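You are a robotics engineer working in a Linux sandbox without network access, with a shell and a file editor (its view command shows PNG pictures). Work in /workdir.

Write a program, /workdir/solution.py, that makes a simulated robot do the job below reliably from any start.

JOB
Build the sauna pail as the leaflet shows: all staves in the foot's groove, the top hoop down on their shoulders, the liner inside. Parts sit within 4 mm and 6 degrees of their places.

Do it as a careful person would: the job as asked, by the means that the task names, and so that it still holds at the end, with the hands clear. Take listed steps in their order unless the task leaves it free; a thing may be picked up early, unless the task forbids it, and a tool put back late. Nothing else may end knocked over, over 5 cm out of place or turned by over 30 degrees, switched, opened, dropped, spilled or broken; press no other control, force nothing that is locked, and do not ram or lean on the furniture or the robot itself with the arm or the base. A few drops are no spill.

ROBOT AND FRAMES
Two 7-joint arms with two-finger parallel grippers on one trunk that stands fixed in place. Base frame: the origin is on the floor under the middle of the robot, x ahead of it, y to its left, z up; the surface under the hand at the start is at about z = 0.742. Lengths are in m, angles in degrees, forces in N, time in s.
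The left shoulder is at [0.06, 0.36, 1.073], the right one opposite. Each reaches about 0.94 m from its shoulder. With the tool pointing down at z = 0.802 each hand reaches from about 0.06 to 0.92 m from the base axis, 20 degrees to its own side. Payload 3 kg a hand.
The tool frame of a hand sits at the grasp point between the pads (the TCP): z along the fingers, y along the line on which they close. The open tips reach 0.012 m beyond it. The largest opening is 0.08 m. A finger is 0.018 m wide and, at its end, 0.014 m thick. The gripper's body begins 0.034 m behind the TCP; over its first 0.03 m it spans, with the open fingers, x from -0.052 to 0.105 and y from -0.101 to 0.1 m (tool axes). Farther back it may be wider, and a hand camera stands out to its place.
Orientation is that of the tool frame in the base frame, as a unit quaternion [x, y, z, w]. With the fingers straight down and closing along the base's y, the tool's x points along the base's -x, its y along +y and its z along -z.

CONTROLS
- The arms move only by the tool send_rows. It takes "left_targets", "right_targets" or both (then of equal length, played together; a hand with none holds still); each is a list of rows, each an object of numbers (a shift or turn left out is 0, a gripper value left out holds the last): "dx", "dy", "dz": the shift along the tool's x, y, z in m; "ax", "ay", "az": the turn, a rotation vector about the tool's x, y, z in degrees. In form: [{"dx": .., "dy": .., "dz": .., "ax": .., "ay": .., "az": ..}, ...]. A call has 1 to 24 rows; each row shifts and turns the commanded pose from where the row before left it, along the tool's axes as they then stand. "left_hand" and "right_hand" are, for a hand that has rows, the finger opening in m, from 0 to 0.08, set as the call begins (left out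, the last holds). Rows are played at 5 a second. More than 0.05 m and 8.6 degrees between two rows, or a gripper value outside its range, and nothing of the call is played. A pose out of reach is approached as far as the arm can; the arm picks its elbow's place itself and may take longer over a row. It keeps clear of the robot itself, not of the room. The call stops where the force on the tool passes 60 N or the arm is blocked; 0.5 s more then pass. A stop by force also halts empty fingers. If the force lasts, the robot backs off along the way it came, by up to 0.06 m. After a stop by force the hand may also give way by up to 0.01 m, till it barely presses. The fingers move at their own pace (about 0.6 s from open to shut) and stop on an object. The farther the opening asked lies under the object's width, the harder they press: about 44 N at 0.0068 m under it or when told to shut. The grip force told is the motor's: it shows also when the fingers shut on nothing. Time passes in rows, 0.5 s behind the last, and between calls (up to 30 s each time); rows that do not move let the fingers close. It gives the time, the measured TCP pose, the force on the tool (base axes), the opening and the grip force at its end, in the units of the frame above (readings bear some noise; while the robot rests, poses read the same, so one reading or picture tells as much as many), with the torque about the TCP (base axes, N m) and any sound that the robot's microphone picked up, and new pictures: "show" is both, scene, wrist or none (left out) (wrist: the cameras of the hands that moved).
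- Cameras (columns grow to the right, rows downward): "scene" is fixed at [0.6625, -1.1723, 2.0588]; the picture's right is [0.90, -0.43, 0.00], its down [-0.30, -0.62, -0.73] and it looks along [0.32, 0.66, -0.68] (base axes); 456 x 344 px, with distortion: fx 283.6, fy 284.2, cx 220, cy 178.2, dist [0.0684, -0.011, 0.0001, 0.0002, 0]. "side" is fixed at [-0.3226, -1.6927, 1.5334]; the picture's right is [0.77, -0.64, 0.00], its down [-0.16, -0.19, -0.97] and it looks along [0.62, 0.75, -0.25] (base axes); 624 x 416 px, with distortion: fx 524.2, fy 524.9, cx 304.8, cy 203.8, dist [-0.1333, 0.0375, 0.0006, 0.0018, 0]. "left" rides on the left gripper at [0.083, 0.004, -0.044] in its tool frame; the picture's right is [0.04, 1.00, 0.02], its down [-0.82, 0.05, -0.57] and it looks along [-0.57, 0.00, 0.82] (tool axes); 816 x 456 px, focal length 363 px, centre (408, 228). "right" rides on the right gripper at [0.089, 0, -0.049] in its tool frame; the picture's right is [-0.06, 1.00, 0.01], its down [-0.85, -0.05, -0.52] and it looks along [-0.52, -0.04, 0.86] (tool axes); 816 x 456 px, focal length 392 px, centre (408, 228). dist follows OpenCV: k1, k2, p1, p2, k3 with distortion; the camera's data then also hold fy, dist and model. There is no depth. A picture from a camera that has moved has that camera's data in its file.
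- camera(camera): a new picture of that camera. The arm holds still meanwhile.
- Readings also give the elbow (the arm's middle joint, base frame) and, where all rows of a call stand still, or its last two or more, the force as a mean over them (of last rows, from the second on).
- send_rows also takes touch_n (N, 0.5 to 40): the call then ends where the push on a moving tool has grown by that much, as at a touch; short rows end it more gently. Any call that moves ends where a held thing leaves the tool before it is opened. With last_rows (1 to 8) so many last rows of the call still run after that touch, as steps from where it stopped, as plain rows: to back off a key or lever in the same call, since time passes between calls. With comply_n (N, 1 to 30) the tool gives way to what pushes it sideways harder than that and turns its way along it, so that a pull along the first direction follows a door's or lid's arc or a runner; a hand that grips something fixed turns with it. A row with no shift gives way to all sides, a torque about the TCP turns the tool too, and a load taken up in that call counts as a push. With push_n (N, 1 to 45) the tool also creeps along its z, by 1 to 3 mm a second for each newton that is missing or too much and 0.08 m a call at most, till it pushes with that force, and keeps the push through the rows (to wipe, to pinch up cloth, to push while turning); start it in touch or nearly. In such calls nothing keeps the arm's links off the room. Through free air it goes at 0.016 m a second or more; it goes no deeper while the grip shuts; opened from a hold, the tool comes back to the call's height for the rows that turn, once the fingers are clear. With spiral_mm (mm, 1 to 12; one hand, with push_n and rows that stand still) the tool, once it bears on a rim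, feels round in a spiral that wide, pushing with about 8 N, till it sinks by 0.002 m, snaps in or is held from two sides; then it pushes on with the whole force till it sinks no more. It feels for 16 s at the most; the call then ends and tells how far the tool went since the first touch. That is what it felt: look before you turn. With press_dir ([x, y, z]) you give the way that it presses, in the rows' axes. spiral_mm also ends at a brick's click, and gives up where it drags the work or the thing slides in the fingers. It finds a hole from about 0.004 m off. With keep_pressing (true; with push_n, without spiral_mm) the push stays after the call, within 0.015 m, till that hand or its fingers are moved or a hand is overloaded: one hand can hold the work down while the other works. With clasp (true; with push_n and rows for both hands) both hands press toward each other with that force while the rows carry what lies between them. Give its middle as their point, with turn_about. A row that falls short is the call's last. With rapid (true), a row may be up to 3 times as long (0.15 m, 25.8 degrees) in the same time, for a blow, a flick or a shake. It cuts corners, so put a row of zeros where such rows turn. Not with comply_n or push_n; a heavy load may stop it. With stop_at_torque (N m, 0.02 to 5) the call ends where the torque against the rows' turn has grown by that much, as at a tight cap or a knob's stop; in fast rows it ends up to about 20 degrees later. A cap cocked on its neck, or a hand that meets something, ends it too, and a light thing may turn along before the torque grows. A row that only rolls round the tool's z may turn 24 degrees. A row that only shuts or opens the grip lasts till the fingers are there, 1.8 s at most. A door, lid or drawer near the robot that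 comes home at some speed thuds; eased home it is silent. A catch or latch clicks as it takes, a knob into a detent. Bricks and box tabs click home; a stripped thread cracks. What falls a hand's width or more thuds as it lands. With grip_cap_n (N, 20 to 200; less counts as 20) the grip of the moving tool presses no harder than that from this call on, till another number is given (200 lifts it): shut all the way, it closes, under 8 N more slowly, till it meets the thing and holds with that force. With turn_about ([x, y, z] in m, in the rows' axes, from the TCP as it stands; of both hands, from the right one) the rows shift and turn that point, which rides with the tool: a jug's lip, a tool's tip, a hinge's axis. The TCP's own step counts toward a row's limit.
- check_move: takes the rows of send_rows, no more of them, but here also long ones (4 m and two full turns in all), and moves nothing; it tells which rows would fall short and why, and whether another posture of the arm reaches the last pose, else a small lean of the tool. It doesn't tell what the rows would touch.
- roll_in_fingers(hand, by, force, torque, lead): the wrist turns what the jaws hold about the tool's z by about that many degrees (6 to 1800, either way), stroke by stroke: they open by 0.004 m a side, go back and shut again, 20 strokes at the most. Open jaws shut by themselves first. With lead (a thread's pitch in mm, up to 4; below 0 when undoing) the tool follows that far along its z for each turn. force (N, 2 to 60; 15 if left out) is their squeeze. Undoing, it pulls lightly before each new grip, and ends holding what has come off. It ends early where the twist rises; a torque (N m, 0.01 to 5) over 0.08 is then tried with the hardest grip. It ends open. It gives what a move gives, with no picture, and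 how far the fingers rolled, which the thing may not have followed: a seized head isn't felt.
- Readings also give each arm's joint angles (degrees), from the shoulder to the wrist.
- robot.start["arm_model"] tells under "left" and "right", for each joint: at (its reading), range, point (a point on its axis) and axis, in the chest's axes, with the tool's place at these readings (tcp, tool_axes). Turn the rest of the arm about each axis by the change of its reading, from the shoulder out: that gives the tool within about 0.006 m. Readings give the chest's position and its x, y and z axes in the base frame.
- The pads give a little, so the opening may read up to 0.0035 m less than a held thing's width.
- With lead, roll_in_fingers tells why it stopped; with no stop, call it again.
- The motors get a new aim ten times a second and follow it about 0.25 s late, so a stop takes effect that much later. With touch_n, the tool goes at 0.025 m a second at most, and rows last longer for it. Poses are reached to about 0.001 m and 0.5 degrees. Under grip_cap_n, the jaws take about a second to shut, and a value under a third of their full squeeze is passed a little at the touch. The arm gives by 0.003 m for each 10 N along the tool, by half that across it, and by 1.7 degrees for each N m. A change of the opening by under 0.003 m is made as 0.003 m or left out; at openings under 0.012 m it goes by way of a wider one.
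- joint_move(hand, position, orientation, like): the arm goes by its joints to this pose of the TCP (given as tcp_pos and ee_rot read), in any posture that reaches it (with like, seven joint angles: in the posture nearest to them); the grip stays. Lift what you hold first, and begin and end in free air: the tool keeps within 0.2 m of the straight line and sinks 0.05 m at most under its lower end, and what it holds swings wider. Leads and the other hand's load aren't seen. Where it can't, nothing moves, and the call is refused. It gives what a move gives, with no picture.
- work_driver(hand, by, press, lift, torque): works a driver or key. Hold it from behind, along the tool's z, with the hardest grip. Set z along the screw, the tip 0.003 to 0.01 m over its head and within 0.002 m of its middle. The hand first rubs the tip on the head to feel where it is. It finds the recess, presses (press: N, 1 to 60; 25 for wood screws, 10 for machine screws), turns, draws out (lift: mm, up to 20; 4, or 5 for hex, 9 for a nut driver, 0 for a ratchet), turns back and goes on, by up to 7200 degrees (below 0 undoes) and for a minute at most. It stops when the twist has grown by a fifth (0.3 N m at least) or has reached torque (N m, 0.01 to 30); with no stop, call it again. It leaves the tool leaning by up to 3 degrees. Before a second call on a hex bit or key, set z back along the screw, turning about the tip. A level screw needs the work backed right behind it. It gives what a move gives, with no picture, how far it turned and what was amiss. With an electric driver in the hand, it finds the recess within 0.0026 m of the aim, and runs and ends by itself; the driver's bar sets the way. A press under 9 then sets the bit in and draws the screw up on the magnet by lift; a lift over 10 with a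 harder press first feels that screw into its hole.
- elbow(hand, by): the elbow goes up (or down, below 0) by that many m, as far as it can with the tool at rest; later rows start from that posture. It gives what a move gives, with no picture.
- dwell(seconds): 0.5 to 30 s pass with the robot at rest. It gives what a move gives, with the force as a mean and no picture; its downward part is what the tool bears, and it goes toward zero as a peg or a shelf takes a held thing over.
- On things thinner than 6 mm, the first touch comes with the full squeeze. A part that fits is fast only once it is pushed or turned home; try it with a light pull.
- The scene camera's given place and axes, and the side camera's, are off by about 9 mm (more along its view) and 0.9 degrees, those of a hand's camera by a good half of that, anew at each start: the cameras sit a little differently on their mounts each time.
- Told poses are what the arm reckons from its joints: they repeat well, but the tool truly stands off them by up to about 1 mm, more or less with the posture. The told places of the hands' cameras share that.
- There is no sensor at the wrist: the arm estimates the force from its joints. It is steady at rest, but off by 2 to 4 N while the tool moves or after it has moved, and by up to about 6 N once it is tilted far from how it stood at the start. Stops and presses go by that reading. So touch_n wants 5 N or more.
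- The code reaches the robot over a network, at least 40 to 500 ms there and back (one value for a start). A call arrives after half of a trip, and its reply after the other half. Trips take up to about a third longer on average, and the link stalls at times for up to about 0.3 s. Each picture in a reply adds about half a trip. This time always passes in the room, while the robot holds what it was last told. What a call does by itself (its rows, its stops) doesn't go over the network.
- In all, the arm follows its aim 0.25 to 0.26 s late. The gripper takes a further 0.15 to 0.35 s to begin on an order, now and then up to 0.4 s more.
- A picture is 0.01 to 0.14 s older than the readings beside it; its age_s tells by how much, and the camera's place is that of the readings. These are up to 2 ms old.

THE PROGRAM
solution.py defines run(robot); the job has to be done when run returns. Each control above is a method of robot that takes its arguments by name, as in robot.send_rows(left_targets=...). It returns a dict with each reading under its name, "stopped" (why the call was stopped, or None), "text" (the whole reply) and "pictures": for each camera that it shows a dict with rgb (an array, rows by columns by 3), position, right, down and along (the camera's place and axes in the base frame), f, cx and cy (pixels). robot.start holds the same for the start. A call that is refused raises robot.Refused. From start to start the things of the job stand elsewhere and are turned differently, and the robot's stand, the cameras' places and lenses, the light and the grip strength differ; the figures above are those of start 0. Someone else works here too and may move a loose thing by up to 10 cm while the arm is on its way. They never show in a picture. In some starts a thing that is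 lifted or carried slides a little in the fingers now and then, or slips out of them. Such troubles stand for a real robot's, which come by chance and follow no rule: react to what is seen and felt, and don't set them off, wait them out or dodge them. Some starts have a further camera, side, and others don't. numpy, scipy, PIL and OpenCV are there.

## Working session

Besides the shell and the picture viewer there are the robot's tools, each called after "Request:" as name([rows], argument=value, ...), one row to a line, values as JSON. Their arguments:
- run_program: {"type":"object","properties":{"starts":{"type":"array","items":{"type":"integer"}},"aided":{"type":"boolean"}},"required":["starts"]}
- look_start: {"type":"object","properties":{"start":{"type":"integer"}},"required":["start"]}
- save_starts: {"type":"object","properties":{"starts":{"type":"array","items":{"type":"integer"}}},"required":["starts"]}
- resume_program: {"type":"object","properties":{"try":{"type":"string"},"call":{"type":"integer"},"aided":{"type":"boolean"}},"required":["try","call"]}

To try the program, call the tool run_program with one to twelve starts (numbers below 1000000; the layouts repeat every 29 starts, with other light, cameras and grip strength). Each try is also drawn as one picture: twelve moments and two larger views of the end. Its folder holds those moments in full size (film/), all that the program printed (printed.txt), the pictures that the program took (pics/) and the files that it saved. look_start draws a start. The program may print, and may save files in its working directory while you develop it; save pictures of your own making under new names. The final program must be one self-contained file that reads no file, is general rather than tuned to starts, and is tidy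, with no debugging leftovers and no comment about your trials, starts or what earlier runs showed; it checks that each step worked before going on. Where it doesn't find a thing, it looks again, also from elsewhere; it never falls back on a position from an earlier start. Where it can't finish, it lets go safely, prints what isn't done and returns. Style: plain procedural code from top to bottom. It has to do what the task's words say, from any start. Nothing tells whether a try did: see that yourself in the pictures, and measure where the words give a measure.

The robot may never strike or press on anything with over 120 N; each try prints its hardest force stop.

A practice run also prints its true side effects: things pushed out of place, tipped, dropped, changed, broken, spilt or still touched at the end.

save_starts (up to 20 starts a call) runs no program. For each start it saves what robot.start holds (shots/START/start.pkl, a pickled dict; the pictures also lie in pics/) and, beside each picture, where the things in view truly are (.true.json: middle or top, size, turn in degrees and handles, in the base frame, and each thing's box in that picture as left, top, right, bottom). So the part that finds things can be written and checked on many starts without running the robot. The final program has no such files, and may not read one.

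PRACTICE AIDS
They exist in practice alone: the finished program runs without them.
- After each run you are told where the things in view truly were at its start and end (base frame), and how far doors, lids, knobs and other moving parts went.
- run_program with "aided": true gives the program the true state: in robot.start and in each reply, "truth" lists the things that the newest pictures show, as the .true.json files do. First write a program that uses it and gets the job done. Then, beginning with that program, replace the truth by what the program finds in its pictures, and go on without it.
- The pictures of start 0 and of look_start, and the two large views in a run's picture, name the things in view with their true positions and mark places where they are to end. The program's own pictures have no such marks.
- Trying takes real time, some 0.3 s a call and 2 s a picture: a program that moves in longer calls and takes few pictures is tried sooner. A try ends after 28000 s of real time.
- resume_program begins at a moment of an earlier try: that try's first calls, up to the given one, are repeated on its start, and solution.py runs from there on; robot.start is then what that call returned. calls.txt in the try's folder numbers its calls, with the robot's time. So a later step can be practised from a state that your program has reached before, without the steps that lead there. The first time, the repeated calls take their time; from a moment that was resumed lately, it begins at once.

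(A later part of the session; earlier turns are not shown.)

```bash
cd /workdir && cat dev/p45.py dev/p5.py
```

```text
# ---------------------------------------------------------------- finding things

def edge_distances(view):
    """For eight directions, the distance in pixels to the picture's nearest edge of about that direction."""
    if "distances" not in view:
        dx, dy = (cv2.Sobel(view["image"], -1, *order) * 1250 for order in ((1, 0), (0, 1)))
        thin = cv2.Canny(dx.astype(np.int16), dy.astype(np.int16), 100, 220, L2gradient=True) > 0
        double = np.arctan2(-2 * (dx * dy).sum(2), (dy * dy - dx * dx).sum(2))
        layers = [cv2.distanceTransform((~thin | (np.cos(double - i * np.pi / 4) < 0.8)).astype(np.uint8), cv2.DIST_L2, 3)
                  for i in range(8)]
        view["distances"] = np.minimum(np.stack(layers, -1) + 0.5, 255).astype(np.uint8)
    return view["distances"]


def some_of(items, count):
    return items[np.random.default_rng(0).permutation(len(items))[:count]]


def placed(poses, points, weight=1.0):
    """The points (or, with weight 0, directions) in each of many poses."""
    return points @ poses[:, :3, :3].transpose(0, 2, 1) + weight * poses[:, None, :3, 3]


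def exact(pose):
    return from_vector(to_vector(pose.astype(float)))


def pixels_and_directions(job, view, points, along):
    pixels, inside = project(job, view, points)
    run = project(job, view, points + MM * along)[0] - pixels
    return pixels, np.round(np.arctan2(run[:, 1], run[:, 0]) * 8 / np.pi).astype(int) % 8, inside


def likeness(job, views, kind, poses, tolerance, shown=None):
    """A quick score from 0 to 1 for many poses of a shape: are there edges near its outline, or near the shown edges?"""
    hits, tried = np.zeros(len(poses)), np.zeros(len(poses))
    for view, edges in zip(views, shown or [some_of(SHAPES[kind]["edges"], 300 if kind == "liner" else 90)] * len(views)):
        eye = eye_of(job, view)[:3, 3]
        for first in range(0, len(poses), 2000):
            batch = poses[first:first + 2000]
            sight = (eye - batch[:, None, :3, 3]) @ batch[:, :3, :3] - job["scale"] * edges[:, 0]
            outline = np.einsum("ijk,jk->ij", sight, edges[:, 2]) * np.einsum("ijk,jk->ij", sight, edges[:, 3]) < 0
            used = outline | (shown is not None)
            points, along = placed(batch, job["scale"] * edges[:, 0])[used], placed(batch, edges[:, 1], 0.0)[used]
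            pixels, direction, inside = pixels_and_directions(job, view, points, along)
            miss = look_up(edge_distances(view), pixels, direction) * norm(points - eye, axis=1) / view["focal"][0]
            owner = first + np.nonzero(used)[0]
            hits += np.bincount(owner, inside / (1 + (miss / tolerance) ** 2), len(poses))
            tried += np.bincount(owner, inside, len(poses))
    return hits / (tried + 20)


def of_right_colour(job, views, kind, poses):
    """Those of the poses in which the views would not see bare board on a stave, nor mostly light on the black liner."""
    shape = SHAPES[kind]
    inner = shape["middle"] + (some_of(shape["cloud"], 16) - shape["middle"]) * (0.8, 0.3, 0.8)
    layer, share = ("light", 0.4) if kind == "liner" else ("green", 0.06)
    wrong, seen = np.zeros(len(poses)), np.zeros(len(poses))
    for view in views if kind != "hoop" else ():
        pixels, inside = project(job, view, placed(poses, job["scale"] * inner))
        wrong, seen = wrong + (inside * look_up(view[layer], pixels)).mean(1), seen + inside.mean(1)
        keep = wrong < 0.15 + share * len(views)
        poses, wrong, seen = poses[keep], wrong[keep], seen[keep]
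    return poses[wrong < 0.15 + share * seen]


def pose_grid(origin, half_x, half_y, pitch, attitudes):
    """Each attitude at each point of a level grid (mm) around the origin."""
    xs, ys = (np.arange(-(half // pitch), half // pitch + 1) * pitch * MM for half in (half_x, half_y))
    places = np.array([origin @ shift(x, y, 0) for x in xs for y in ys], np.float32)
    return (places[:, None] @ np.array(attitudes, np.float32)).reshape(-1, 4, 4)


def best_poses(job, views, kind, poses, tolerance, count):
    """The most likely of the poses, no two of them at the same place."""
    poses = np.concatenate([of_right_colour(job, views, kind, poses[first:first + 20000]) for first in range(0, len(poses), 20000)])
    scores = likeness(job, views, kind, poses, tolerance)
    middles = placed(poses, SHAPES[kind]["middle"][None])[:, 0]
    best = []
    while len(best) < count and scores.max(initial=0) > 0.2:
        index = scores.argmax()
        best.append(exact(poses[index]))
        scores[norm(middles - middles[index], axis=1) < 4 * tolerance] = 0
    return best


def camera_leeways(job, views):
    mounts = [leeway(mount, (4, 4, 7), 0.6, about=mount["told"]) for mount in job["mount"].values()]
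    return mounts + [leeway(view, 0.8, 0.12, about=view["told"]) for view in views]


def slide_over(job, view, thing, span=50):
    """Slide and zoom the thing's edges over one picture: the best score, and the view's pose that it stands for."""
    edges = edges_in_view(job, view, thing, [thing])[0]
    points = apply(thing["pose"], job["scale"] * edges[:, 0])
    pixels, directions = pixels_and_directions(job, view, points, edges[:, 1] @ thing["pose"][:3, :3].T)[:2]
    middle = apply(inv(eye_of(job, view)), points.mean(0))
    centre = project(job, view, points.mean(0))[0]
    layers = 1 / (1 + (edge_distances(view).transpose(2, 0, 1) / np.float32(1.7)) ** 2)
    layers = np.pad(layers, ((0, 0), (2 * span, 2 * span), (2 * span, 2 * span)), constant_values=0.25)
    best = (0.0, view["pose"])
    for zoom in np.arange(0.87, 1.15, 0.012):
        corners = np.round(centre + zoom * (pixels - centre)).astype(int) + span
        corners = np.clip(corners, 0, np.array(layers.shape[:0:-1]) - 2 * span)
        scores = sum(layers[d, y:y + 2 * span, x:x + 2 * span] for (x, y), d in zip(corners, directions)) / len(pixels)
        if scores.max() > best[0]:
            pixel = centre + np.array(np.unravel_index(scores.argmax(), scores.shape))[::-1] - span
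            seen = np.r_[(pixel - view["centre"]) / view["focal"], 1.0] * middle[2] / zoom
            best = (scores.max(), shift(*eye_of(job, view)[:3, :3] @ (middle - seen)) @ view["pose"])
    return best


def find_foot(job, views):
    """Find the foot near its place on the board, and with it the kit's scale and how the cameras sit."""
    poses = pose_grid(job["board"], 60, 60, 5, [raised(turn("z", yaw), -0.003) for yaw in (-4, -2, 0, 2, 4)])
    foot = {"kind": "foot", "pose": exact(poses[likeness(job, views, "foot", poses, 5 * MM).argmax()])}
    clear = []
    for hand in HANDS:
        whole = [view for view in views if view["camera"] == hand and project(job, view, cloud_of(job, foot))[1].mean() > 0.7]
        slides = [slide_over(job, view, foot) for view in whole]
        enough = max([0.35] + [0.8 * score for score, _ in slides])
        clear += [{**view, "pose": pose} for view, (score, pose) in zip(whole, slides) if score > enough]
    ways = [leeway(foot, 20, (0.02, 0.02, 5))]
    fit(job, clear, [foot], ways + [leeway(view, 3, 0.3) for view in clear], (4, 3, 2))
    fit(job, clear, [foot], ways + camera_leeways(job, clear), (3, 3, 2), scale_spread=0.03)
    fit(job, views, [foot], ways + camera_leeways(job, views), (4, 3, 2), scale_spread=0.03)
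    log('foot',np.array([support(job, clear, foot)[0],support(job, views, foot)[0]]),[vec(inv(m['told'])@m['pose']) for m in job['mount'].values()])
    return foot if support(job, views, foot)[0] > STILL_THERE else None


def find_fingers(job, hand, views):
    """From now on, count this tool's poses from where its camera sees the open pads.

    In the mean of several pictures only the fingers stay sharp.
    """
    mean = {**views[0], "image": np.mean([view["image"] for view in views], 0), "openings": {}, "pose": np.eye(4)}
    unscaled, pads = {**job, "scale": 1.0}, {"kind": "pads", "pose": np.eye(4)}
    fit(unscaled, [mean], [pads], [leeway(pads, 1, (0.01, 0.01, 0.5))], (14, 8, 4, 2))
    offset = pads["pose"]
    log('pads',vec(offset),support(unscaled, [mean], pads))
    if support(unscaled, [mean], pads)[0] > FOUND and norm(offset[:3, 3]) < 0.003:
        job["fingers"][hand] = offset
        job["mount"][hand] = {key: inv(offset) @ pose for key, pose in job["mount"][hand].items()}
        job["tool"][hand], job["aim"][hand] = job["tool"][hand] @ offset, job["aim"][hand] @ offset


def best_nearby(job, views, shown, pose, spread, pivot, tolerance):
    """Of random poses around this one, the one in which the shown edges match the pictures best."""
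    changes = spread * job["random"].normal(size=(400, 6)) * np.linspace(0, 1, 400)[:, None] ** 0.3
    moves = np.tile(np.eye(4), (len(changes), 1, 1))
    moves[:, :3, :3], moves[:, :3, 3] = Rotation.from_rotvec(changes[:, 3:]).as_matrix(), changes[:, :3]
    poses = pose @ pivot @ moves @ inv(pivot)
    return poses[np.argmax(likeness(job, views, None, poses, tolerance, shown) - 0.001 * ((changes / spread) ** 2).sum(1))]


def track(job, views, thing, millimetres, degrees, pivot=np.eye(4)):
    """Find a thing that may be off its pose by about so much, and give its support.

    A fit from where it is thought to be competes with one after a shrinking random search.
    """
    scenery = others(job, thing)
    rover = dict(thing)
    way = leeway(rover, millimetres, degrees, pivot)
    for share, tolerance in SEARCH_ROUNDS:
        shown = [some_of(edges_in_view(job, view, rover, [rover, *scenery])[0], 100) for view in views]
        rover["pose"] = best_nearby(job, views, shown, rover["pose"], share * way["spread"], pivot, tolerance)
    fit(job, views, [rover], [way], (4, 3, 2), scenery)
    fit(job, views, [thing], [leeway(thing, millimetres, degrees, pivot)], (6, 4, 3, 2), scenery)
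    stayed, roved = (support(job, views, trial, scenery)[0] for trial in (thing, rover))
    if roved < stayed + 0.04:
        return stayed
    thing["pose"] = rover["pose"]
    return roved


def register(job, view, things):
    """Bring a view roughly into line with the things, whose places are known."""
    edges = []
    for thing in things:
        turned = edges_in_view(job, view, thing, others(job, None))[0] @ thing["pose"][:3, :3].T
        turned[:, 0] += thing["pose"][:3, 3] / job["scale"]
        edges.append(turned)
    shown, drift = [some_of(np.concatenate(edges), 250)], np.eye(4)
    for share, tolerance in SEARCH_ROUNDS:
        drift = best_nearby(job, [view], shown, drift, share * leeway(view, 1, 0.15)["spread"], view["pose"], 0.6 * tolerance)
    view["pose"] = inv(drift) @ view["pose"]


def among(thing, things):
    return any(thing is other for other in things)


def others(job, thing):
    return [other for other in [job["rails"], *job["things"]] if other is not thing]


def overlaps(job, thing):
    """Whether the thing would share its room with a known one."""
    tree = cKDTree(np.vstack([cloud_of(job, other) for other in job["things"] if other is not thing]))
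    return np.isfinite(tree.query(cloud_of(job, thing), distance_upper_bound=3 * MM)[0]).mean() > 0.15


def missing(job, kind):
    """How many parts of a kind are not located; the handle stave also counts among the staves."""
    kinds = STAVES if kind == "stave" else (kind,)
    return KIT.get(kind, 1) - sum(thing["kind"] in kinds for thing in job["things"])


def admit(job, part):
    if missing(job, part["kind"]) and not overlaps(job, part):
        job["things"].append(part)


def upright_poses(job, kind, origin, half_x, half_y):
    """Poses of a part that stands on the board or on the bench close by it, within so many mm of the origin."""
    pitch, yaws = {"stave": (4, np.arange(0, 180, 10)), "hoop": (6, np.arange(0, 45, 7.5)), "liner": (6, [0])}[kind]
    poses = pose_grid(origin, half_x, half_y, pitch, [turn("z", yaw) for yaw in yaws])
    inside, outside = (0, 45) if kind == "stave" else (-70, 150)
    beside = off_board(job, poses[:, :3, 3], inside) & ~off_board(job, poses[:, :3, 3], outside)
    return np.concatenate([poses[~off_board(job, poses[:, :3, 3], -inside)], raised(poses[beside], -BOARD_THICKNESS * MM)])


def fallen_poses(job, origin, half, yaws, tilts, rolls, levels):
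    """Poses of a stave that lies or leans, with its lower end within so many mm of the origin."""
    attitudes = [turn("z", yaw) @ turn("x", tilt) @ turn("z", roll) for yaw, tilt, roll in product(yaws, tilts, rolls)]
    resting = [raised(pose, -cloud_of(job, {"kind": "stave", "pose": pose})[:, 2].min()) for pose in attitudes]
    return pose_grid(origin, half, half, 5, [raised(pose, z * MM) for pose in resting for z in levels])


def examine(job, views, kind, pose):
    """The part that fits the views best near this pose, whichever way round it is, with its score."""
    middle = middle_of(job, kind)
    flips, room = [np.eye(4)], (3, 3)
    if kind == "stave" and tilt_of(pose) < FALLEN:
        flips, room = [np.eye(4), turn("z", 180)], ((2.5, 2.5, 0.4), (0.15, 0.1, 4))
    elif kind == "stave":
        flips, room = [np.eye(4)] + [turn(axis, 180) for axis in "xyz"], (4, 4)
    trials = [{"kind": kind, "pose": pose @ middle @ flip @ inv(middle)} for flip in flips]
    for trial in trials:
        trial["score"] = track(job, views, trial, *room, middle) + (0.1 if kind == "liner" else 0.0)
        if kind == "stave" and missing(job, "handle"):
            trial["score"] += 0.3 * max(0, support(job, views, {**trial, "kind": "grip"}, job["things"])[0] - 0.35)
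    log('cand',kind,vec(inv(job['board'])@pose),np.array([t['score'] for t in trials]))
    return max(trials, key=lambda trial: trial["score"])


def find_among(job, views, kind, pose_sets, least):
    """Take into the scene the missing parts of a kind that the views show near any of these poses, the clearest first."""
    doubtful = []
    for poses in pose_sets:
        if missing(job, kind):
            for pose in best_poses(job, views, kind, poses, (2.5 if kind == "stave" else 3.6) * MM, 3 * missing(job, kind) + 12):
                if missing(job, kind) and not overlaps(job, {"kind": kind, "pose": pose}):
                    part = examine(job, views, kind, pose)
                    if part["score"] > 0.68:
                        admit(job, part)
                    elif part["score"] > least:
                        doubtful.append(part)
    for part in sorted(doubtful, key=lambda part: -part["score"]):
        if missing(job, kind):
            admit(job, part)


def tell_handle(job, views):
    """Of the loose staves, the long one is that on top of which all views so far show a handle most clearly."""
    staves = [part for part in loose_parts(job) if part["kind"] in STAVES]
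    if staves and not occupant(job, "handle", 0):
        for part in staves:
            part["kind"] = "stave"
        for part in staves:
            quality, tried = support(job, views, {**part, "kind": "grip"}, job["things"])
            part["handle edges"] = np.add(part.get("handle edges", (0, 5)), (quality * tried, tried))
        shares = [np.divide(*part["handle edges"]) for part in staves]
        log('handle',np.sort(shares)[::-1])
        if max(shares) > FOUND or not missing(job, "stave"):
            staves[np.argmax(shares)]["kind"] = "handle"


def refine_scene(job, views):
    """Fit all that is found, the kit's scale and the cameras' mounts to the views together."""
    ways = [leeway(thing, 2, (2, 2, 2) if thing["kind"] in ("hoop", "liner") else (0.05, 0.05, 2)) for thing in job["things"]]
    fit(job, views, job["things"], ways + camera_leeways(job, views), (4, 4, 3, 2, 2), [job["rails"]], 0.02)
    job["board"] = job["rails"]["pose"] = job["foot"]["pose"]


# ---------------------------------------------------------------- looking around

def board_heading(job):
    return np.degrees(np.arctan2(job["board"][1, 1], job["board"][0, 1]))


def aloft(job, hand, pose, height=0.0):
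    """This pose within reach, at the given height or else as high as needed to pass over everything on the board."""
    lowest = apply(pose, corners_of(arm_boxes(job, hand, pose, 0.08)))[..., 2].min()
    clear = job["board"][2, 3] + TRAVEL_HEIGHT + max(0.0, pose[2, 3] - lowest - 0.025)
    return within_reach(hand, pose, max(height, clear))


def travel(job, hand, goal, opening=None):
    """Take the empty hand to above the goal, over the top of everything on the board."""
    start, end = aloft(job, hand, job["aim"][hand]), aloft(job, hand, goal, goal[2, 3])
    if job["aim"][hand][2, 3] < start[2, 3] - 0.003:
        move(job, hand, [start])
    raise_elbow(job, hand)
    return move(job, hand, [end], opening=opening) or move(job, hand, [end], opening=opening)


def park(job, hand):
    """Take the hand aside, to where its camera watches the foot."""
    place = np.array([0.45, job["board"][1, 3] + 0.42 * SIDE[hand], job["board"][2, 3] + 0.28])
    toward = job["board"][:3, 3] - place
    travel(job, hand, tool_pose(place, np.degrees(np.arctan2(toward[1], toward[0]))) @ turn("y", -25), opening=0.08)
    unwind_shoulder(job, hand)
    job["parked"].add(hand)


def take_turn(job, hand):
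    """But for a handover, only one hand is over the board at a time."""
    if OTHER[hand] not in job["parked"] and not job["held"]:
        park(job, OTHER[hand])
    job["parked"].discard(hand)


def settle(job):
    command(job, "dwell", seconds=0.5)


def snap(job, hand):
    return make_view(job, hand, job["robot"].camera(camera=hand)["pictures"][hand])


def look_at(job, hand, target, heading, slant=30, height=0.0):
    """A view of the target from a heading on the board, with the line of sight at a slant from plumb."""
    mount = job["mount"][hand]["pose"]
    lean = np.clip(slant - np.degrees(np.arccos(mount[2, 2])), -20, 20)
    pose = tool_pose((0, 0, 0), board_heading(job) + heading) @ turn("y", -lean)
    height += job["board"][2, 3] + TRAVEL_HEIGHT
    eye = raised(pose, height) @ mount
    place = target - eye[:3, 3] - eye[:3, 2] * (target[2] - eye[2, 3]) / eye[2, 2]
    take_turn(job, hand)
    travel(job, hand, shift(*place[:2], height) @ pose, opening=0.08)
    settle(job)
    return snap(job, hand)


def survey(job, hand):
    """Views of the foot and of this hand's half of the board, varied enough to calibrate its camera."""
    views = []
    for out, depth, heading, slant, height in ((140, -20, -75, 22, 0.0), (60, -10, -35, 42, 0.02), (130, -10, 0, 25, 0.07),
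                                               (300, -10, 0, 35, 0.0), (260, -20, 50, 18, 0.05), (110, -20, 90, 45, 0.0)):
        target = apply(job["board"], np.array([-SIDE[hand] * out, depth, 50]) * MM)
        views.append(look_at(job, hand, target, -SIDE[hand] * heading, slant, height))
    return views


def find_site(job):
    """Find the board and on it the foot, looking from elsewhere if need be. Gives the views that show them, or None."""
    views = [make_view(job, camera, picture) for camera, picture in job["robot"].start["pictures"].items()]
    for aside in (0.0, -0.4, 0.4, 0.0):
        board = find_board(job, views)
        job["board"] = shift(0.75, aside, BENCH_HEIGHT + 0.03) @ turn("z", -90) if board is None else board
        views = [view for hand in HANDS for view in survey(job, hand)]
        job["foot"] = None if board is None else find_foot(job, views)
        if job["foot"]:
            return views
        job["scale"] = 1.0
        for mount in job["mount"].values():
            mount["pose"] = mount["told"]
    return None


def find_kit(job):
    """Find the foot and the loose parts. False if there is no foot to build on."""
    views = find_site(job)
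    if views is None:
        return False
    job["board"] = job["foot"]["pose"]
    job["things"], job["rails"] = [job["foot"]], {"kind": "rails", "pose": job["board"]}
    for kind in 2 * list(KIT):
        if missing(job, kind):
            half_x, half_y = (230, 128) if kind == "stave" else (420, 150)
            poses = upright_poses(job, kind, job["board"] @ kit_shift(job, *BOARD_MIDDLE, 0), half_x, half_y)
            find_among(job, views, kind, [poses], FOUND)
            tell_handle(job, views)
            refine_scene(job, views)
    for hand in HANDS:
        find_fingers(job, hand, [view for view in views if view["camera"] == hand])
    return True


def nearest_hand(place):
    return min(HANDS, key=lambda hand: norm(place - shoulder(hand)))


def look_around(job, place, height=0.04):
    hand = nearest_hand(place)
    views = [look_at(job, hand, place, heading, slant, height) for heading, slant in ((-65, 30), (0, 18), (65, 30))]
    return line_up(job, views)


def line_up(job, views, ignored=None):
    """Fit the views to the known things but one, following the foot's play in its nest, and note each arm's error."""
    foot, loose = job["foot"], loose_parts(job)
    fitted = [thing for thing in job["things"] if not among(thing, [foot, ignored, *loose])]
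    copies = [dict(part) for part in fitted]
    things = [foot, *copies, *(part for part in loose if part is not ignored)]
    ways = [leeway(view, 1, 0.15) for view in views] + [leeway(part, 0.5, 0.7) for part in copies]
    ways.append(leeway(foot, (0.6, 0.6, 0.01), (0.01, 0.01, 0.5), about=job["board"]))
    before = foot["pose"]
    for view in views:
        register(job, view, things)
    fit(job, views, things, ways, (4, 3, 2), [job["rails"]] + [thing for thing in job["things"] if thing is ignored])
    for part in fitted:
        part["pose"] = foot["pose"] @ inv(before) @ part["pose"]
    for view in views:
        hand, error = view["camera"], view["pose"] @ inv(view["told"])
        for poses in (job["tool"], job["aim"]):
            poses[hand] = error @ inv(job["error"][hand]) @ poses[hand]
        job["error"][hand] = error
    log('views',*[np.r_[(v['pose']-v['told'])[:3,3]*1e3,vec(v['pose']@inv(v['told']))[3:],support(job,[v],job['foot'],others(job,job['foot']))] for v in views[:2]],vec(inv(job['board'])@foot['pose'])[[0,1,5]])
    return views


def observe(job, hands, ignored=None):
    settle(job)
    return line_up(job, [snap(job, hand) for hand in hands], ignored)


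def search_around(job, pose, expected, least):
    """Look for all missing parts around a pose: an expected one about there, any upright nearby, staves toppled or lying."""
    local = inv(job["board"]) @ pose
    origin = job["board"] @ shift(*local[:2, 3], 0) @ turn("z", np.degrees(np.arctan2(local[1, 0], local[0, 0])))
    views = look_around(job, raised(origin, 0.04)[:3, 3])
    all_in_place(job, views)
    if expected and settles(job, views, expected) > FOUND:
        admit(job, expected)
    for kind in KIT:
        pose_sets = [upright_poses(job, kind, origin, 150, 150)] if missing(job, kind) else []
        if kind == "stave" and pose_sets:
            tilts = [side * tilt for side in (-1, 1) for tilt in range(10, 100, 8)]
            pose_sets += [fallen_poses(job, origin, 45, range(-30, 31, 10), tilts, (-12, 0, 12), (-10, 0, 10))] if expected else []
            pose_sets += [fallen_poses(job, origin, 150, range(0, 360, 10), (70, 80, 90), [0], (-10, 0, 12, 26))]
        find_among(job, views, kind, pose_sets, least)
    tell_handle(job, views)
    log('SEARCHED',vec(local)[:2],{k:missing(job,k) for k in KIT},[vec(inv(job['board'])@t['pose']).round() for t in job['things'] if tilt_of(t['pose'])>FALLEN])


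def find_missing(job, least=SURE):
    """Look for the parts that are not located, first where parts were last lost, then all over the board."""
    sweep, tried = [job["board"] @ shift(x, -0.02, 0) for x in (-0.12, 0.12, -0.36, 0.36)], []
    while any(missing(job, kind) for kind in KIT) and sweep:
        untried = [part for part in job["lost"][-4:] if not among(part, tried)]
        if untried:
            tried.append(untried[-1])
            search_around(job, tried[-1]["pose"], dict(tried[-1]), least)
        else:
            search_around(job, sweep.pop(0), None, least)
    if not any(missing(job, kind) for kind in KIT):
        job["lost"].clear()


def settles(job, views, part):
    """Track a part that may have sunk, slid or tipped a little, more widely if need be, and give its support."""
    quality = track(job, views, part, (1.5, 1.5, 4), (2, 2, 1), middle_of(job, part["kind"]))
    for _ in range(4):
        if quality < SURE:
            quality = track(job, views, part, (3, 3, 8), (4, 4, 3), middle_of(job, part["kind"]))
    log('rest',round(quality,2),*[np.array(support(job,[v],part,others(job,part))) for v in views]); true(job,part,'rest')
    return quality


def lose(job, part):
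    log('LOST',part['kind'],vec(inv(job['board'])@part['pose']))
    job["lost"].append(part)
    job["things"] = [thing for thing in job["things"] if thing is not part]


def all_in_place(job, views):
    """Check the loose parts that these views show; one that is no longer there is given up as lost."""
    gone = []
    o=[]
    for part in loose_parts(job):
        trial, scenery = dict(part), others(job, part)
        fit(job, views, [trial], [leeway(trial, 0.5, 0.2)], (4, 3, 2), scenery)
        quality, tried = support(job, views, trial, scenery)
        if tried>5: o.append(f"{part['kind'][:2]} {quality:.2f}/{tried:.0f}/{difference(trial['pose'], part['pose'])[0]*1e3:.1f}")
        if tried > 40 and quality < STILL_THERE:
            gone.append(part)
    log('check',*o)
    for part in gone:
        lose(job, part)
    return not gone
```

```bash
cd /workdir && cat dev/p6.py
```

```text
# ---------------------------------------------------------------- choosing hand and grip

def stave_seat(job, slot):
    return job["foot"]["pose"] @ turn("z", 180 - 45 * slot) @ kit_shift(job, 0, -GROOVE_RADIUS, GROOVE_FLOOR)


def seats(job, kind, slot):
    """The poses in which a part counts as fitted."""
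    if kind in STAVES:
        return [stave_seat(job, slot)]
    height, step = (GROOVE_FLOOR + SHOULDER, 45) if kind == "hoop" else (DISC_TOP, 30)
    return [job["foot"]["pose"] @ turn("z", yaw) @ kit_shift(job, 0, 0, height) for yaw in range(0, 360, step)]


def leaning_seats(job, slot):
    """For a seat just out of reach: the stave in the groove's mouth, leaning inward along its neighbour's edge."""
    mouth, away = stave_seat(job, slot) @ kit_shift(job, 0, 0, 15), np.sign(slot - 4.5) * 0.414 * (slot > 0)
    return [mouth @ turn("x", -tilt) @ turn("y", away * tilt) for tilt in (2, 3, 4, 5, 6)]


def tips_at(spot, heading, lean):
    """The tool pose, leaned about its closing line, that brings the lowest edge of the fingertips to the spot's height."""
    drop = 12 * np.cos(np.radians(lean)) + 9 * abs(np.sin(np.radians(lean)))
    return spot @ shift(0, 0, drop * MM) @ turn("z", heading) @ turn("y", 180 + lean)


def top_grips(job, part, heading, lean):
    """Staves are held by the faces or the edges of their top, hoop and liner by the wall: tool pose, width (mm), cost."""
    kind, cost = part["kind"], (lean / 20) ** 2
    if kind == "stave":
        faces = [(tips_at(kit_shift(job, aside, 1.2, 85), heading, lean), 7.4, cost + (aside / 13) ** 2)
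                 for aside in (0, -7, 7, -13, 13, -19, 19, -24, 24)]
        edge = kit_shift(job, 0, -2.5, SHOULDER) @ turn("z", heading + 90)
        return faces + [(tips_at(edge @ shift(back * MM * np.sin(np.radians(lean)), 0, 0), 0, lean), 57, cost + back / 5)
                        for back in (5, 10)]
    if kind == "handle":
        return [(tips_at(kit_shift(job, 0, 1, 138), heading, lean), 6.1, cost),
                (tips_at(kit_shift(job, 0, 1, 147), heading + 90, lean), 36.4, cost + 2)]
    if kind == "hoop":
        spot, wall = kit_shift(job, 0, HOOP_RADIUS, HOOP_TOP - 10), 2.2
    else:
        spot, wall = kit_shift(job, 0, LINER_RADIUS, LINER_TOP - 13) @ turn("x", -LINER_TAPER), 4
    return [(tips_at(turn("z", yaw) @ spot, heading, lean), wall, 3 * cost) for yaw in range(0, 360, 45)]


def side_grips(job, part, heading, lean):
    """A fallen stave is held by its long edges, with the fingertips just short of its underside."""
    upper = np.sign(part["pose"][2, 1])
    spots = {z: kit_shift(job, 0, -3.9 * upper, z) @ turn("x", -90 * upper) for z in range(15, 76, 10)}
    return [(tips_at(spot, heading + 90, lean), 57.5, ((z - 47) / 20) ** 2 + (lean / 15) ** 2) for z, spot in spots.items()]


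def grips(job, part, family=top_grips, hands=HANDS):
    """Ways to hold a part: the hand, the tool's pose in the part's frame, the held width and a cost."""
    leans = (0, -8, 8, -15, 15, -20, 20, -25, 25, -30, 30, -35, 35, -42, 42, -50, 50, -58, 58)
    own, options = job["scale"] * SHAPES[part["kind"]]["cloud"], []
    for hand, heading, lean in product(hands, (0, 180), leans):
        for index, (pose, width, cost) in enumerate(family(job, part, heading, lean)):
            name = (part["kind"], hand, heading, width, lean, index)
            cost += sum(1.0 * (failed == name) + 0.5 * (failed[:4] == name[:4]) for failed in job["failed grips"])
            if distance_to_boxes(gripper_boxes(job, hand, 0.0)[6:], apply(inv(pose), own)) > 5 * MM:
                options.append({"hand": hand, "pose": pose, "width": width * MM * job["scale"], "name": name, "cost": cost})
    return options


def has_fallen(part):
    return part["kind"] in STAVES and tilt_of(part["pose"]) > FALLEN


def distance_to_boxes(boxes, points):
    """The least distance from the points to the boxes, up to 10 mm."""
    points = points[points[:, 2] < 0.022]
    points = points[((points > boxes[:, 0].min(0) - 0.01) & (points < boxes[:, 1].max(0) + 0.01)).all(1)]
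    gaps = np.maximum(np.maximum(boxes[:, None, 0] - points, points - boxes[:, None, 1]), 0)
    return np.sqrt((gaps ** 2).sum(2).min(initial=0.01 ** 2))


def surroundings(job, part):
    return np.vstack([cloud_of(job, thing) for thing in others(job, part)])


def pose_cost(job, hand, pose, opening, cloud, margin=2.5 * MM):
    """How near a tool pose and the rise from it come to the arm's limits, the cloud, the board and the leaflet."""
    if tilt_of(pose) < 115:
        return np.inf
    length, roll, bend = np.min([spare_reach(hand, raised(pose, height)) for height in (0, 0.125)], axis=0)
    if length < margin or roll < 4000 * margin or bend < 3000 * margin:
        return np.inf
    boxes = arm_boxes(job, hand, pose, opening)
    corners = apply(pose, corners_of(boxes))
    _, depths, heights = apply(inv(job["board"]), corners).transpose(2, 0, 1)
    gap = min(((0.14 - depths) * 0.88 + heights * 0.48).min(), heights[2:].min())
    if gap < margin or (heights[:2] + BOARD_THICKNESS * MM * off_board(job, corners[:2], 8)).min() < margin - 0.004:
        return np.inf
    gap = min(gap, distance_to_boxes(boxes, apply(inv(pose), cloud)))
    if gap < margin:
        return np.inf
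    stretch = max(0, 0.03 - length) * 60 + max(0, 0.006 - length) * 1000
    return stretch + max(0, 25 - roll) / 15 + max(0, 25 - bend) / 10 + max(0, 0.008 - gap) * 500


def on_board(job, pose):
    """Whether a part's pose is outside the foot."""
    return norm((pose - job["foot"]["pose"])[:2, 3]) > 0.08


def release_pose(job, part, goal):
    """The hoop is let go on the staves' tips, since no finger fits inside it farther down."""
    return raised(goal, 0.025) if part["kind"] == "hoop" and not on_board(job, goal) else goal


def grip_costs(job, options, part, poses, room, wanted=True):
    """The cost of each wanted grip (columns) with the part in each of the poses (rows)."""
    cloud, costs = surroundings(job, part), np.full((len(poses), len(options)), np.inf)
    for row, column in np.argwhere(np.broadcast_to(wanted, costs.shape)):
        grip = options[column]
        costs[row, column] = pose_cost(job, grip["hand"], poses[row] @ grip["pose"], grip["width"] + room, cloud)
    return costs


def taking_costs(job, options, part, pose):
    return grip_costs(job, options, part, [pose], FINGER_ROOM)[0] + [grip["cost"] for grip in options]


def free_places(job, part):
    """Upright poses on the board with room to set the part down."""
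    tree = cKDTree(surroundings(job, part)[:, :2])
    if part["kind"] in STAVES:
        spots, yaws = [(0, -125), (60, -125), (220, -110), (230, -20), (300, -90), (300, 0)], range(0, 360, 45)
    else:
        spots, yaws = product((250, 290), (-85, -20, 40)), (0, 22)
    spots = sorted({(side * x, y) for x, y in spots for side in (-1, 1)}, key=norm)
    poses = [job["board"] @ kit_shift(job, x, y, 0) @ turn("z", yaw) for x, y in spots for yaw in yaws]
    return [pose for pose in poses if tree.query(cloud_of(job, {**part, "pose": pose})[:, :2])[0].min() > 0.012]


def place_cost(job, part, place):
    """A stave is best stood where it would neither leave the board nor meet another stave if it toppled."""
    if part["kind"] not in STAVES or not on_board(job, place):
        return 0.0
    neighbours = [apply(inv(place), other["pose"][:3, 3]) for other in loose_parts(job) if other is not part and other["kind"] in STAVES]
    hits = any(abs(x) < 0.06 and abs(y) < 0.12 for x, y, _ in neighbours)
    return 1.5 * hits + 2.0 * off_board(job, apply(place, [(0, -0.06, 0), (0, 0.06, 0)])).any()


def plan_route(job, parts, goals, places, giver=None):
    """The cheapest transfer of one of the parts to a goal, or to a place for a change of grip on the way; or None.

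    The giver, if any, is the grip in which one hand offers the part.
    """
    options, scene = grips(job, parts[0]), job
    own = np.array([grip["cost"] for grip in options])
    if giver:
        scene = without(job, None, {"kind": "hand", "pose": parts[0]["pose"] @ giver["pose"]})
    wanted = [not giver or grip["hand"] != giver["hand"] for grip in options]
    taking = np.vstack([grip_costs(scene, options, part, [part["pose"]], FINGER_ROOM, wanted) for part in parts])
    if not goals or not np.isfinite(taking).any():
        return None
    wanted = np.array([[grip["width"] < 0.045 or on_board(job, goal) for grip in options] for goal in goals])
    fitting = grip_costs(job, options, parts[0], [release_pose(job, parts[0], goal) for goal in goals], RELEASE_ROOM, wanted)
    fitting += [[place_cost(job, parts[0], goal)] for goal in goals]
    first, second = own + taking.min(0), own + fitting.min(0)
    index = np.argmin(first + second - own)
    cost, goal = (first + second - own)[index], goals[fitting[:, index].argmin()]
    for place in places:
        extra = STOPOVER_COST + place_cost(job, parts[0], place)
        wanted = np.minimum(first + second.min(), second + first.min()) + extra < cost
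        if wanted.any():
            resting = grip_costs(job, options, parts[0], [place], FINGER_ROOM, wanted)[0]
            total = (first + resting).min() + (second + resting).min() + extra
            if total < cost:
                cost, goal, index = total, place, np.argmin(first + resting)
    return {"part": parts[taking[:, index].argmin()], "grip": options[index], "goal": goal, "cost": cost} if cost < np.inf else None


def without(job, thing, *added):
    """The job with a scene that is only imagined."""
    return {**job, "things": [other for other in job["things"] if other is not thing] + list(added)}


def offers(job, part, hand):
    """Poses between the arms in which a stave, held from its upper side, points its top up toward the other hand."""
    upper, middle = np.sign(part["pose"][2, 1]), shift(0.62, 0, job["board"][2, 3] + 0.29)
    facing = turn("z", 90 - 90 * upper * SIDE[hand]) @ kit_shift(job, 0, 0, -50)
    return [middle @ turn("z", yaw) @ turn("x", SIDE[hand] * tilt) @ facing for yaw in (0, -20, 20, -40, 40) for tilt in (45, 35, 55)]


def plan_handover(job, part, giver, goals, places):
    """A transfer that begins with this hand lifting a fallen stave by its edges and offering it to the other; or None."""
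    options, poses, plans = grips(job, part, side_grips, [giver]), offers(job, part, giver), []
    taking = taking_costs(job, options, part, part["pose"])
    costs = taking + grip_costs(job, options, part, poses, FINGER_ROOM, np.isfinite(taking))
    for index in np.argsort(costs.min(0))[:4]:
        grip, offered, cost = options[index], {**part, "pose": poses[costs[:, index].argmin()]}, costs[:, index].min()
        plan = plan_route(without(job, part, offered), [offered], goals, places, grip) if cost < np.inf else None
        if plan:
            plans.append({**plan, "part": part, "first grip": grip, "offer": offered["pose"], "cost": cost + STOPOVER_COST + plan["cost"]})
    return cheapest(plans)


def cheapest(plans):
    return min(filter(None, plans), key=lambda plan: plan["cost"], default=None)


def plan_transfer(job, parts, goals, places):
    handovers = [plan_handover(job, parts[0], giver, goals, places) for giver in HANDS if has_fallen(parts[0])]
    return cheapest([plan_route(job, parts, goals, places)] + handovers)


def by_urgency(job, parts):
    """Groups of parts to try in turn: fallen staves, one that could hardly be taken once the pail stands, those around it."""
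    fallen = [[part] for part in sorted(filter(has_fallen, parts), key=lambda part: -cloud_of(job, part)[:, 2].mean())]
    standing = [part for part in parts if not has_fallen(part)]
    built = {**job, "things": [job["foot"]] + [{"kind": kind, "pose": stave_seat(job, slot)} for kind, slot in STEPS[:8]]}
    options = grips(job, standing[0]) if standing else []
    for part in standing:
        if part["kind"] == "stave" and taking_costs(built, options, part, part["pose"]).min() > 8:
            return fallen + [[other] for other in sorted(standing, key=lambda other: difference(other["pose"], part["pose"])[0])]
    return fallen + [standing] if standing else fallen


def plan_step(job, parts, kind, slot):
    """The next transfer toward this seat; at need, one that sets aside a part that is in the way. None if there is none."""
    groups = by_urgency(job, parts)
    for goals in [seats(job, kind, slot)] + ([[seat] for seat in leaning_seats(job, slot)] if slot in (0, 1, 6, 7) else []):
        for group in groups:
            plan = plan_transfer(job, group, goals, free_places(job, group[0]))
            if plan:
                return plan
        for blocker, part in product(loose_parts(job), parts):
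            if blocker["kind"] != kind and difference(blocker["pose"], part["pose"])[0] < 0.2:
                places = [pose for pose in free_places(job, blocker) if difference(pose, part["pose"])[0] > 0.18]
                if plan_transfer(without(job, blocker), [part], goals, free_places(job, part)):
                    plan = plan_transfer(job, [blocker], places, [])
                    if plan:
                        return plan
    return None


def plan_drag(job, part):
    """A way to slide a lying stave, under the shut fingertips, to where a hand fits around it; or None."""
    if abs(part["pose"][2, 1]) < 0.8:
        return None
    spot = (part["pose"] @ kit_shift(job, 0, 4.9 * np.sign(part["pose"][2, 1]), 50))[:3, 3]
    cloud, options, plans = surroundings(job, part), grips(job, part, side_grips), []
    options = [grip for grip in options if grip["cost"] < 4]
    tools = [(hand, tips_at(shift(*spot), board_heading(job) + heading, lean), (lean / 15) ** 2)
             for hand, heading, lean in product(HANDS, range(0, 360, 30), (0, -15, 15, -30, 30))]
    tree, own = cKDTree(cloud), cloud_of(job, part) + 0.005 * UP
    for angle in (0, 15, 30, 60, 90, 120, 150, 165, 180, 195, 210, 240, 270, 300, 330, 345):
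        direction, costs = apply(turn("z", angle), square_to(UP, part["pose"][:3, 2])), np.zeros(len(tools))
        ways = np.outer(np.arange(0, 0.25, 0.015), direction)
        touching = [np.isfinite(tree.query(own + way, distance_upper_bound=3 * MM)[0]).sum() for way in ways]
        for way, count in zip(ways, touching):
            for index in np.flatnonzero(np.isfinite(costs)):
                hand, pose, cost = tools[index]
                costs[index] = max(costs[index], cost + pose_cost(job, hand, shift(*way) @ pose, 0.0, cloud))
            if count > touching[0] + 3 or off_board(job, spot + way, -20) > off_board(job, spot, -20) or costs.min() == np.inf:
                break
            cost = costs.min() + taking_costs(job, options, part, shift(*way) @ part["pose"]).min()
            if cost < np.inf and way.any():
                hand, pose, _ = tools[costs.argmin()]
                in_vain = sum(norm(spot - tried["spot"]) < 0.015 and direction @ unit(tried["way"]) > 0.7 for tried in job["drags"])
                cost += 15 * norm(way) + 5 * abs(np.sin(np.radians(angle))) + 5 * in_vain
                plans.append({"part": part, "hand": hand, "pose": pose, "spot": spot, "way": way, "cost": cost})
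    return cheapest(plans)


def press_spots(job, kind):
    """Where the shut fingertips may bear on a part, in its frame. On the hoop they pass outside the staves' tips."""
    if kind in STAVES:
        return [kit_shift(job, 0, 2, STAVE_TOP if kind == "stave" else HANDLE_TOP) @ turn("z", yaw) for yaw in range(0, 180, 30)]
    return [turn("z", yaw) @ kit_shift(job, 0, 68.8, HOOP_TOP) @ shift(0, 0.014, 0) for yaw in range(0, 360, 45)]


def plan_press(job, part, seat):
    """A hand and its pose on the seated part, at a spot where the part now stands high, that spot's offset and name; or None."""
    best, limit, cloud = None, np.inf, surroundings(job, part)
    for index, spot in enumerate(press_spots(job, part["kind"])):
        offset = (part["pose"] @ spot - seat @ spot)[:3, 3]
        for hand, heading, lean in product(HANDS, (0, 180), (0, -8, 8, -15, 15, -22, 22, -30, 30, -38, 38)):
            pose, cost = tips_at(seat @ spot, heading, lean), (lean / 30) ** 2 - offset[2] / MM
            name = ("press", part["kind"], hand, heading, index)
            cost += 2 * job["failed grips"].count(name)
            if cost < limit:
                cost += 0.5 * pose_cost(job, hand, raised(pose, 0.008), 0.0, cloud)
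            if cost < limit:
                best, limit = (hand, pose, offset, name), cost
    return best
```

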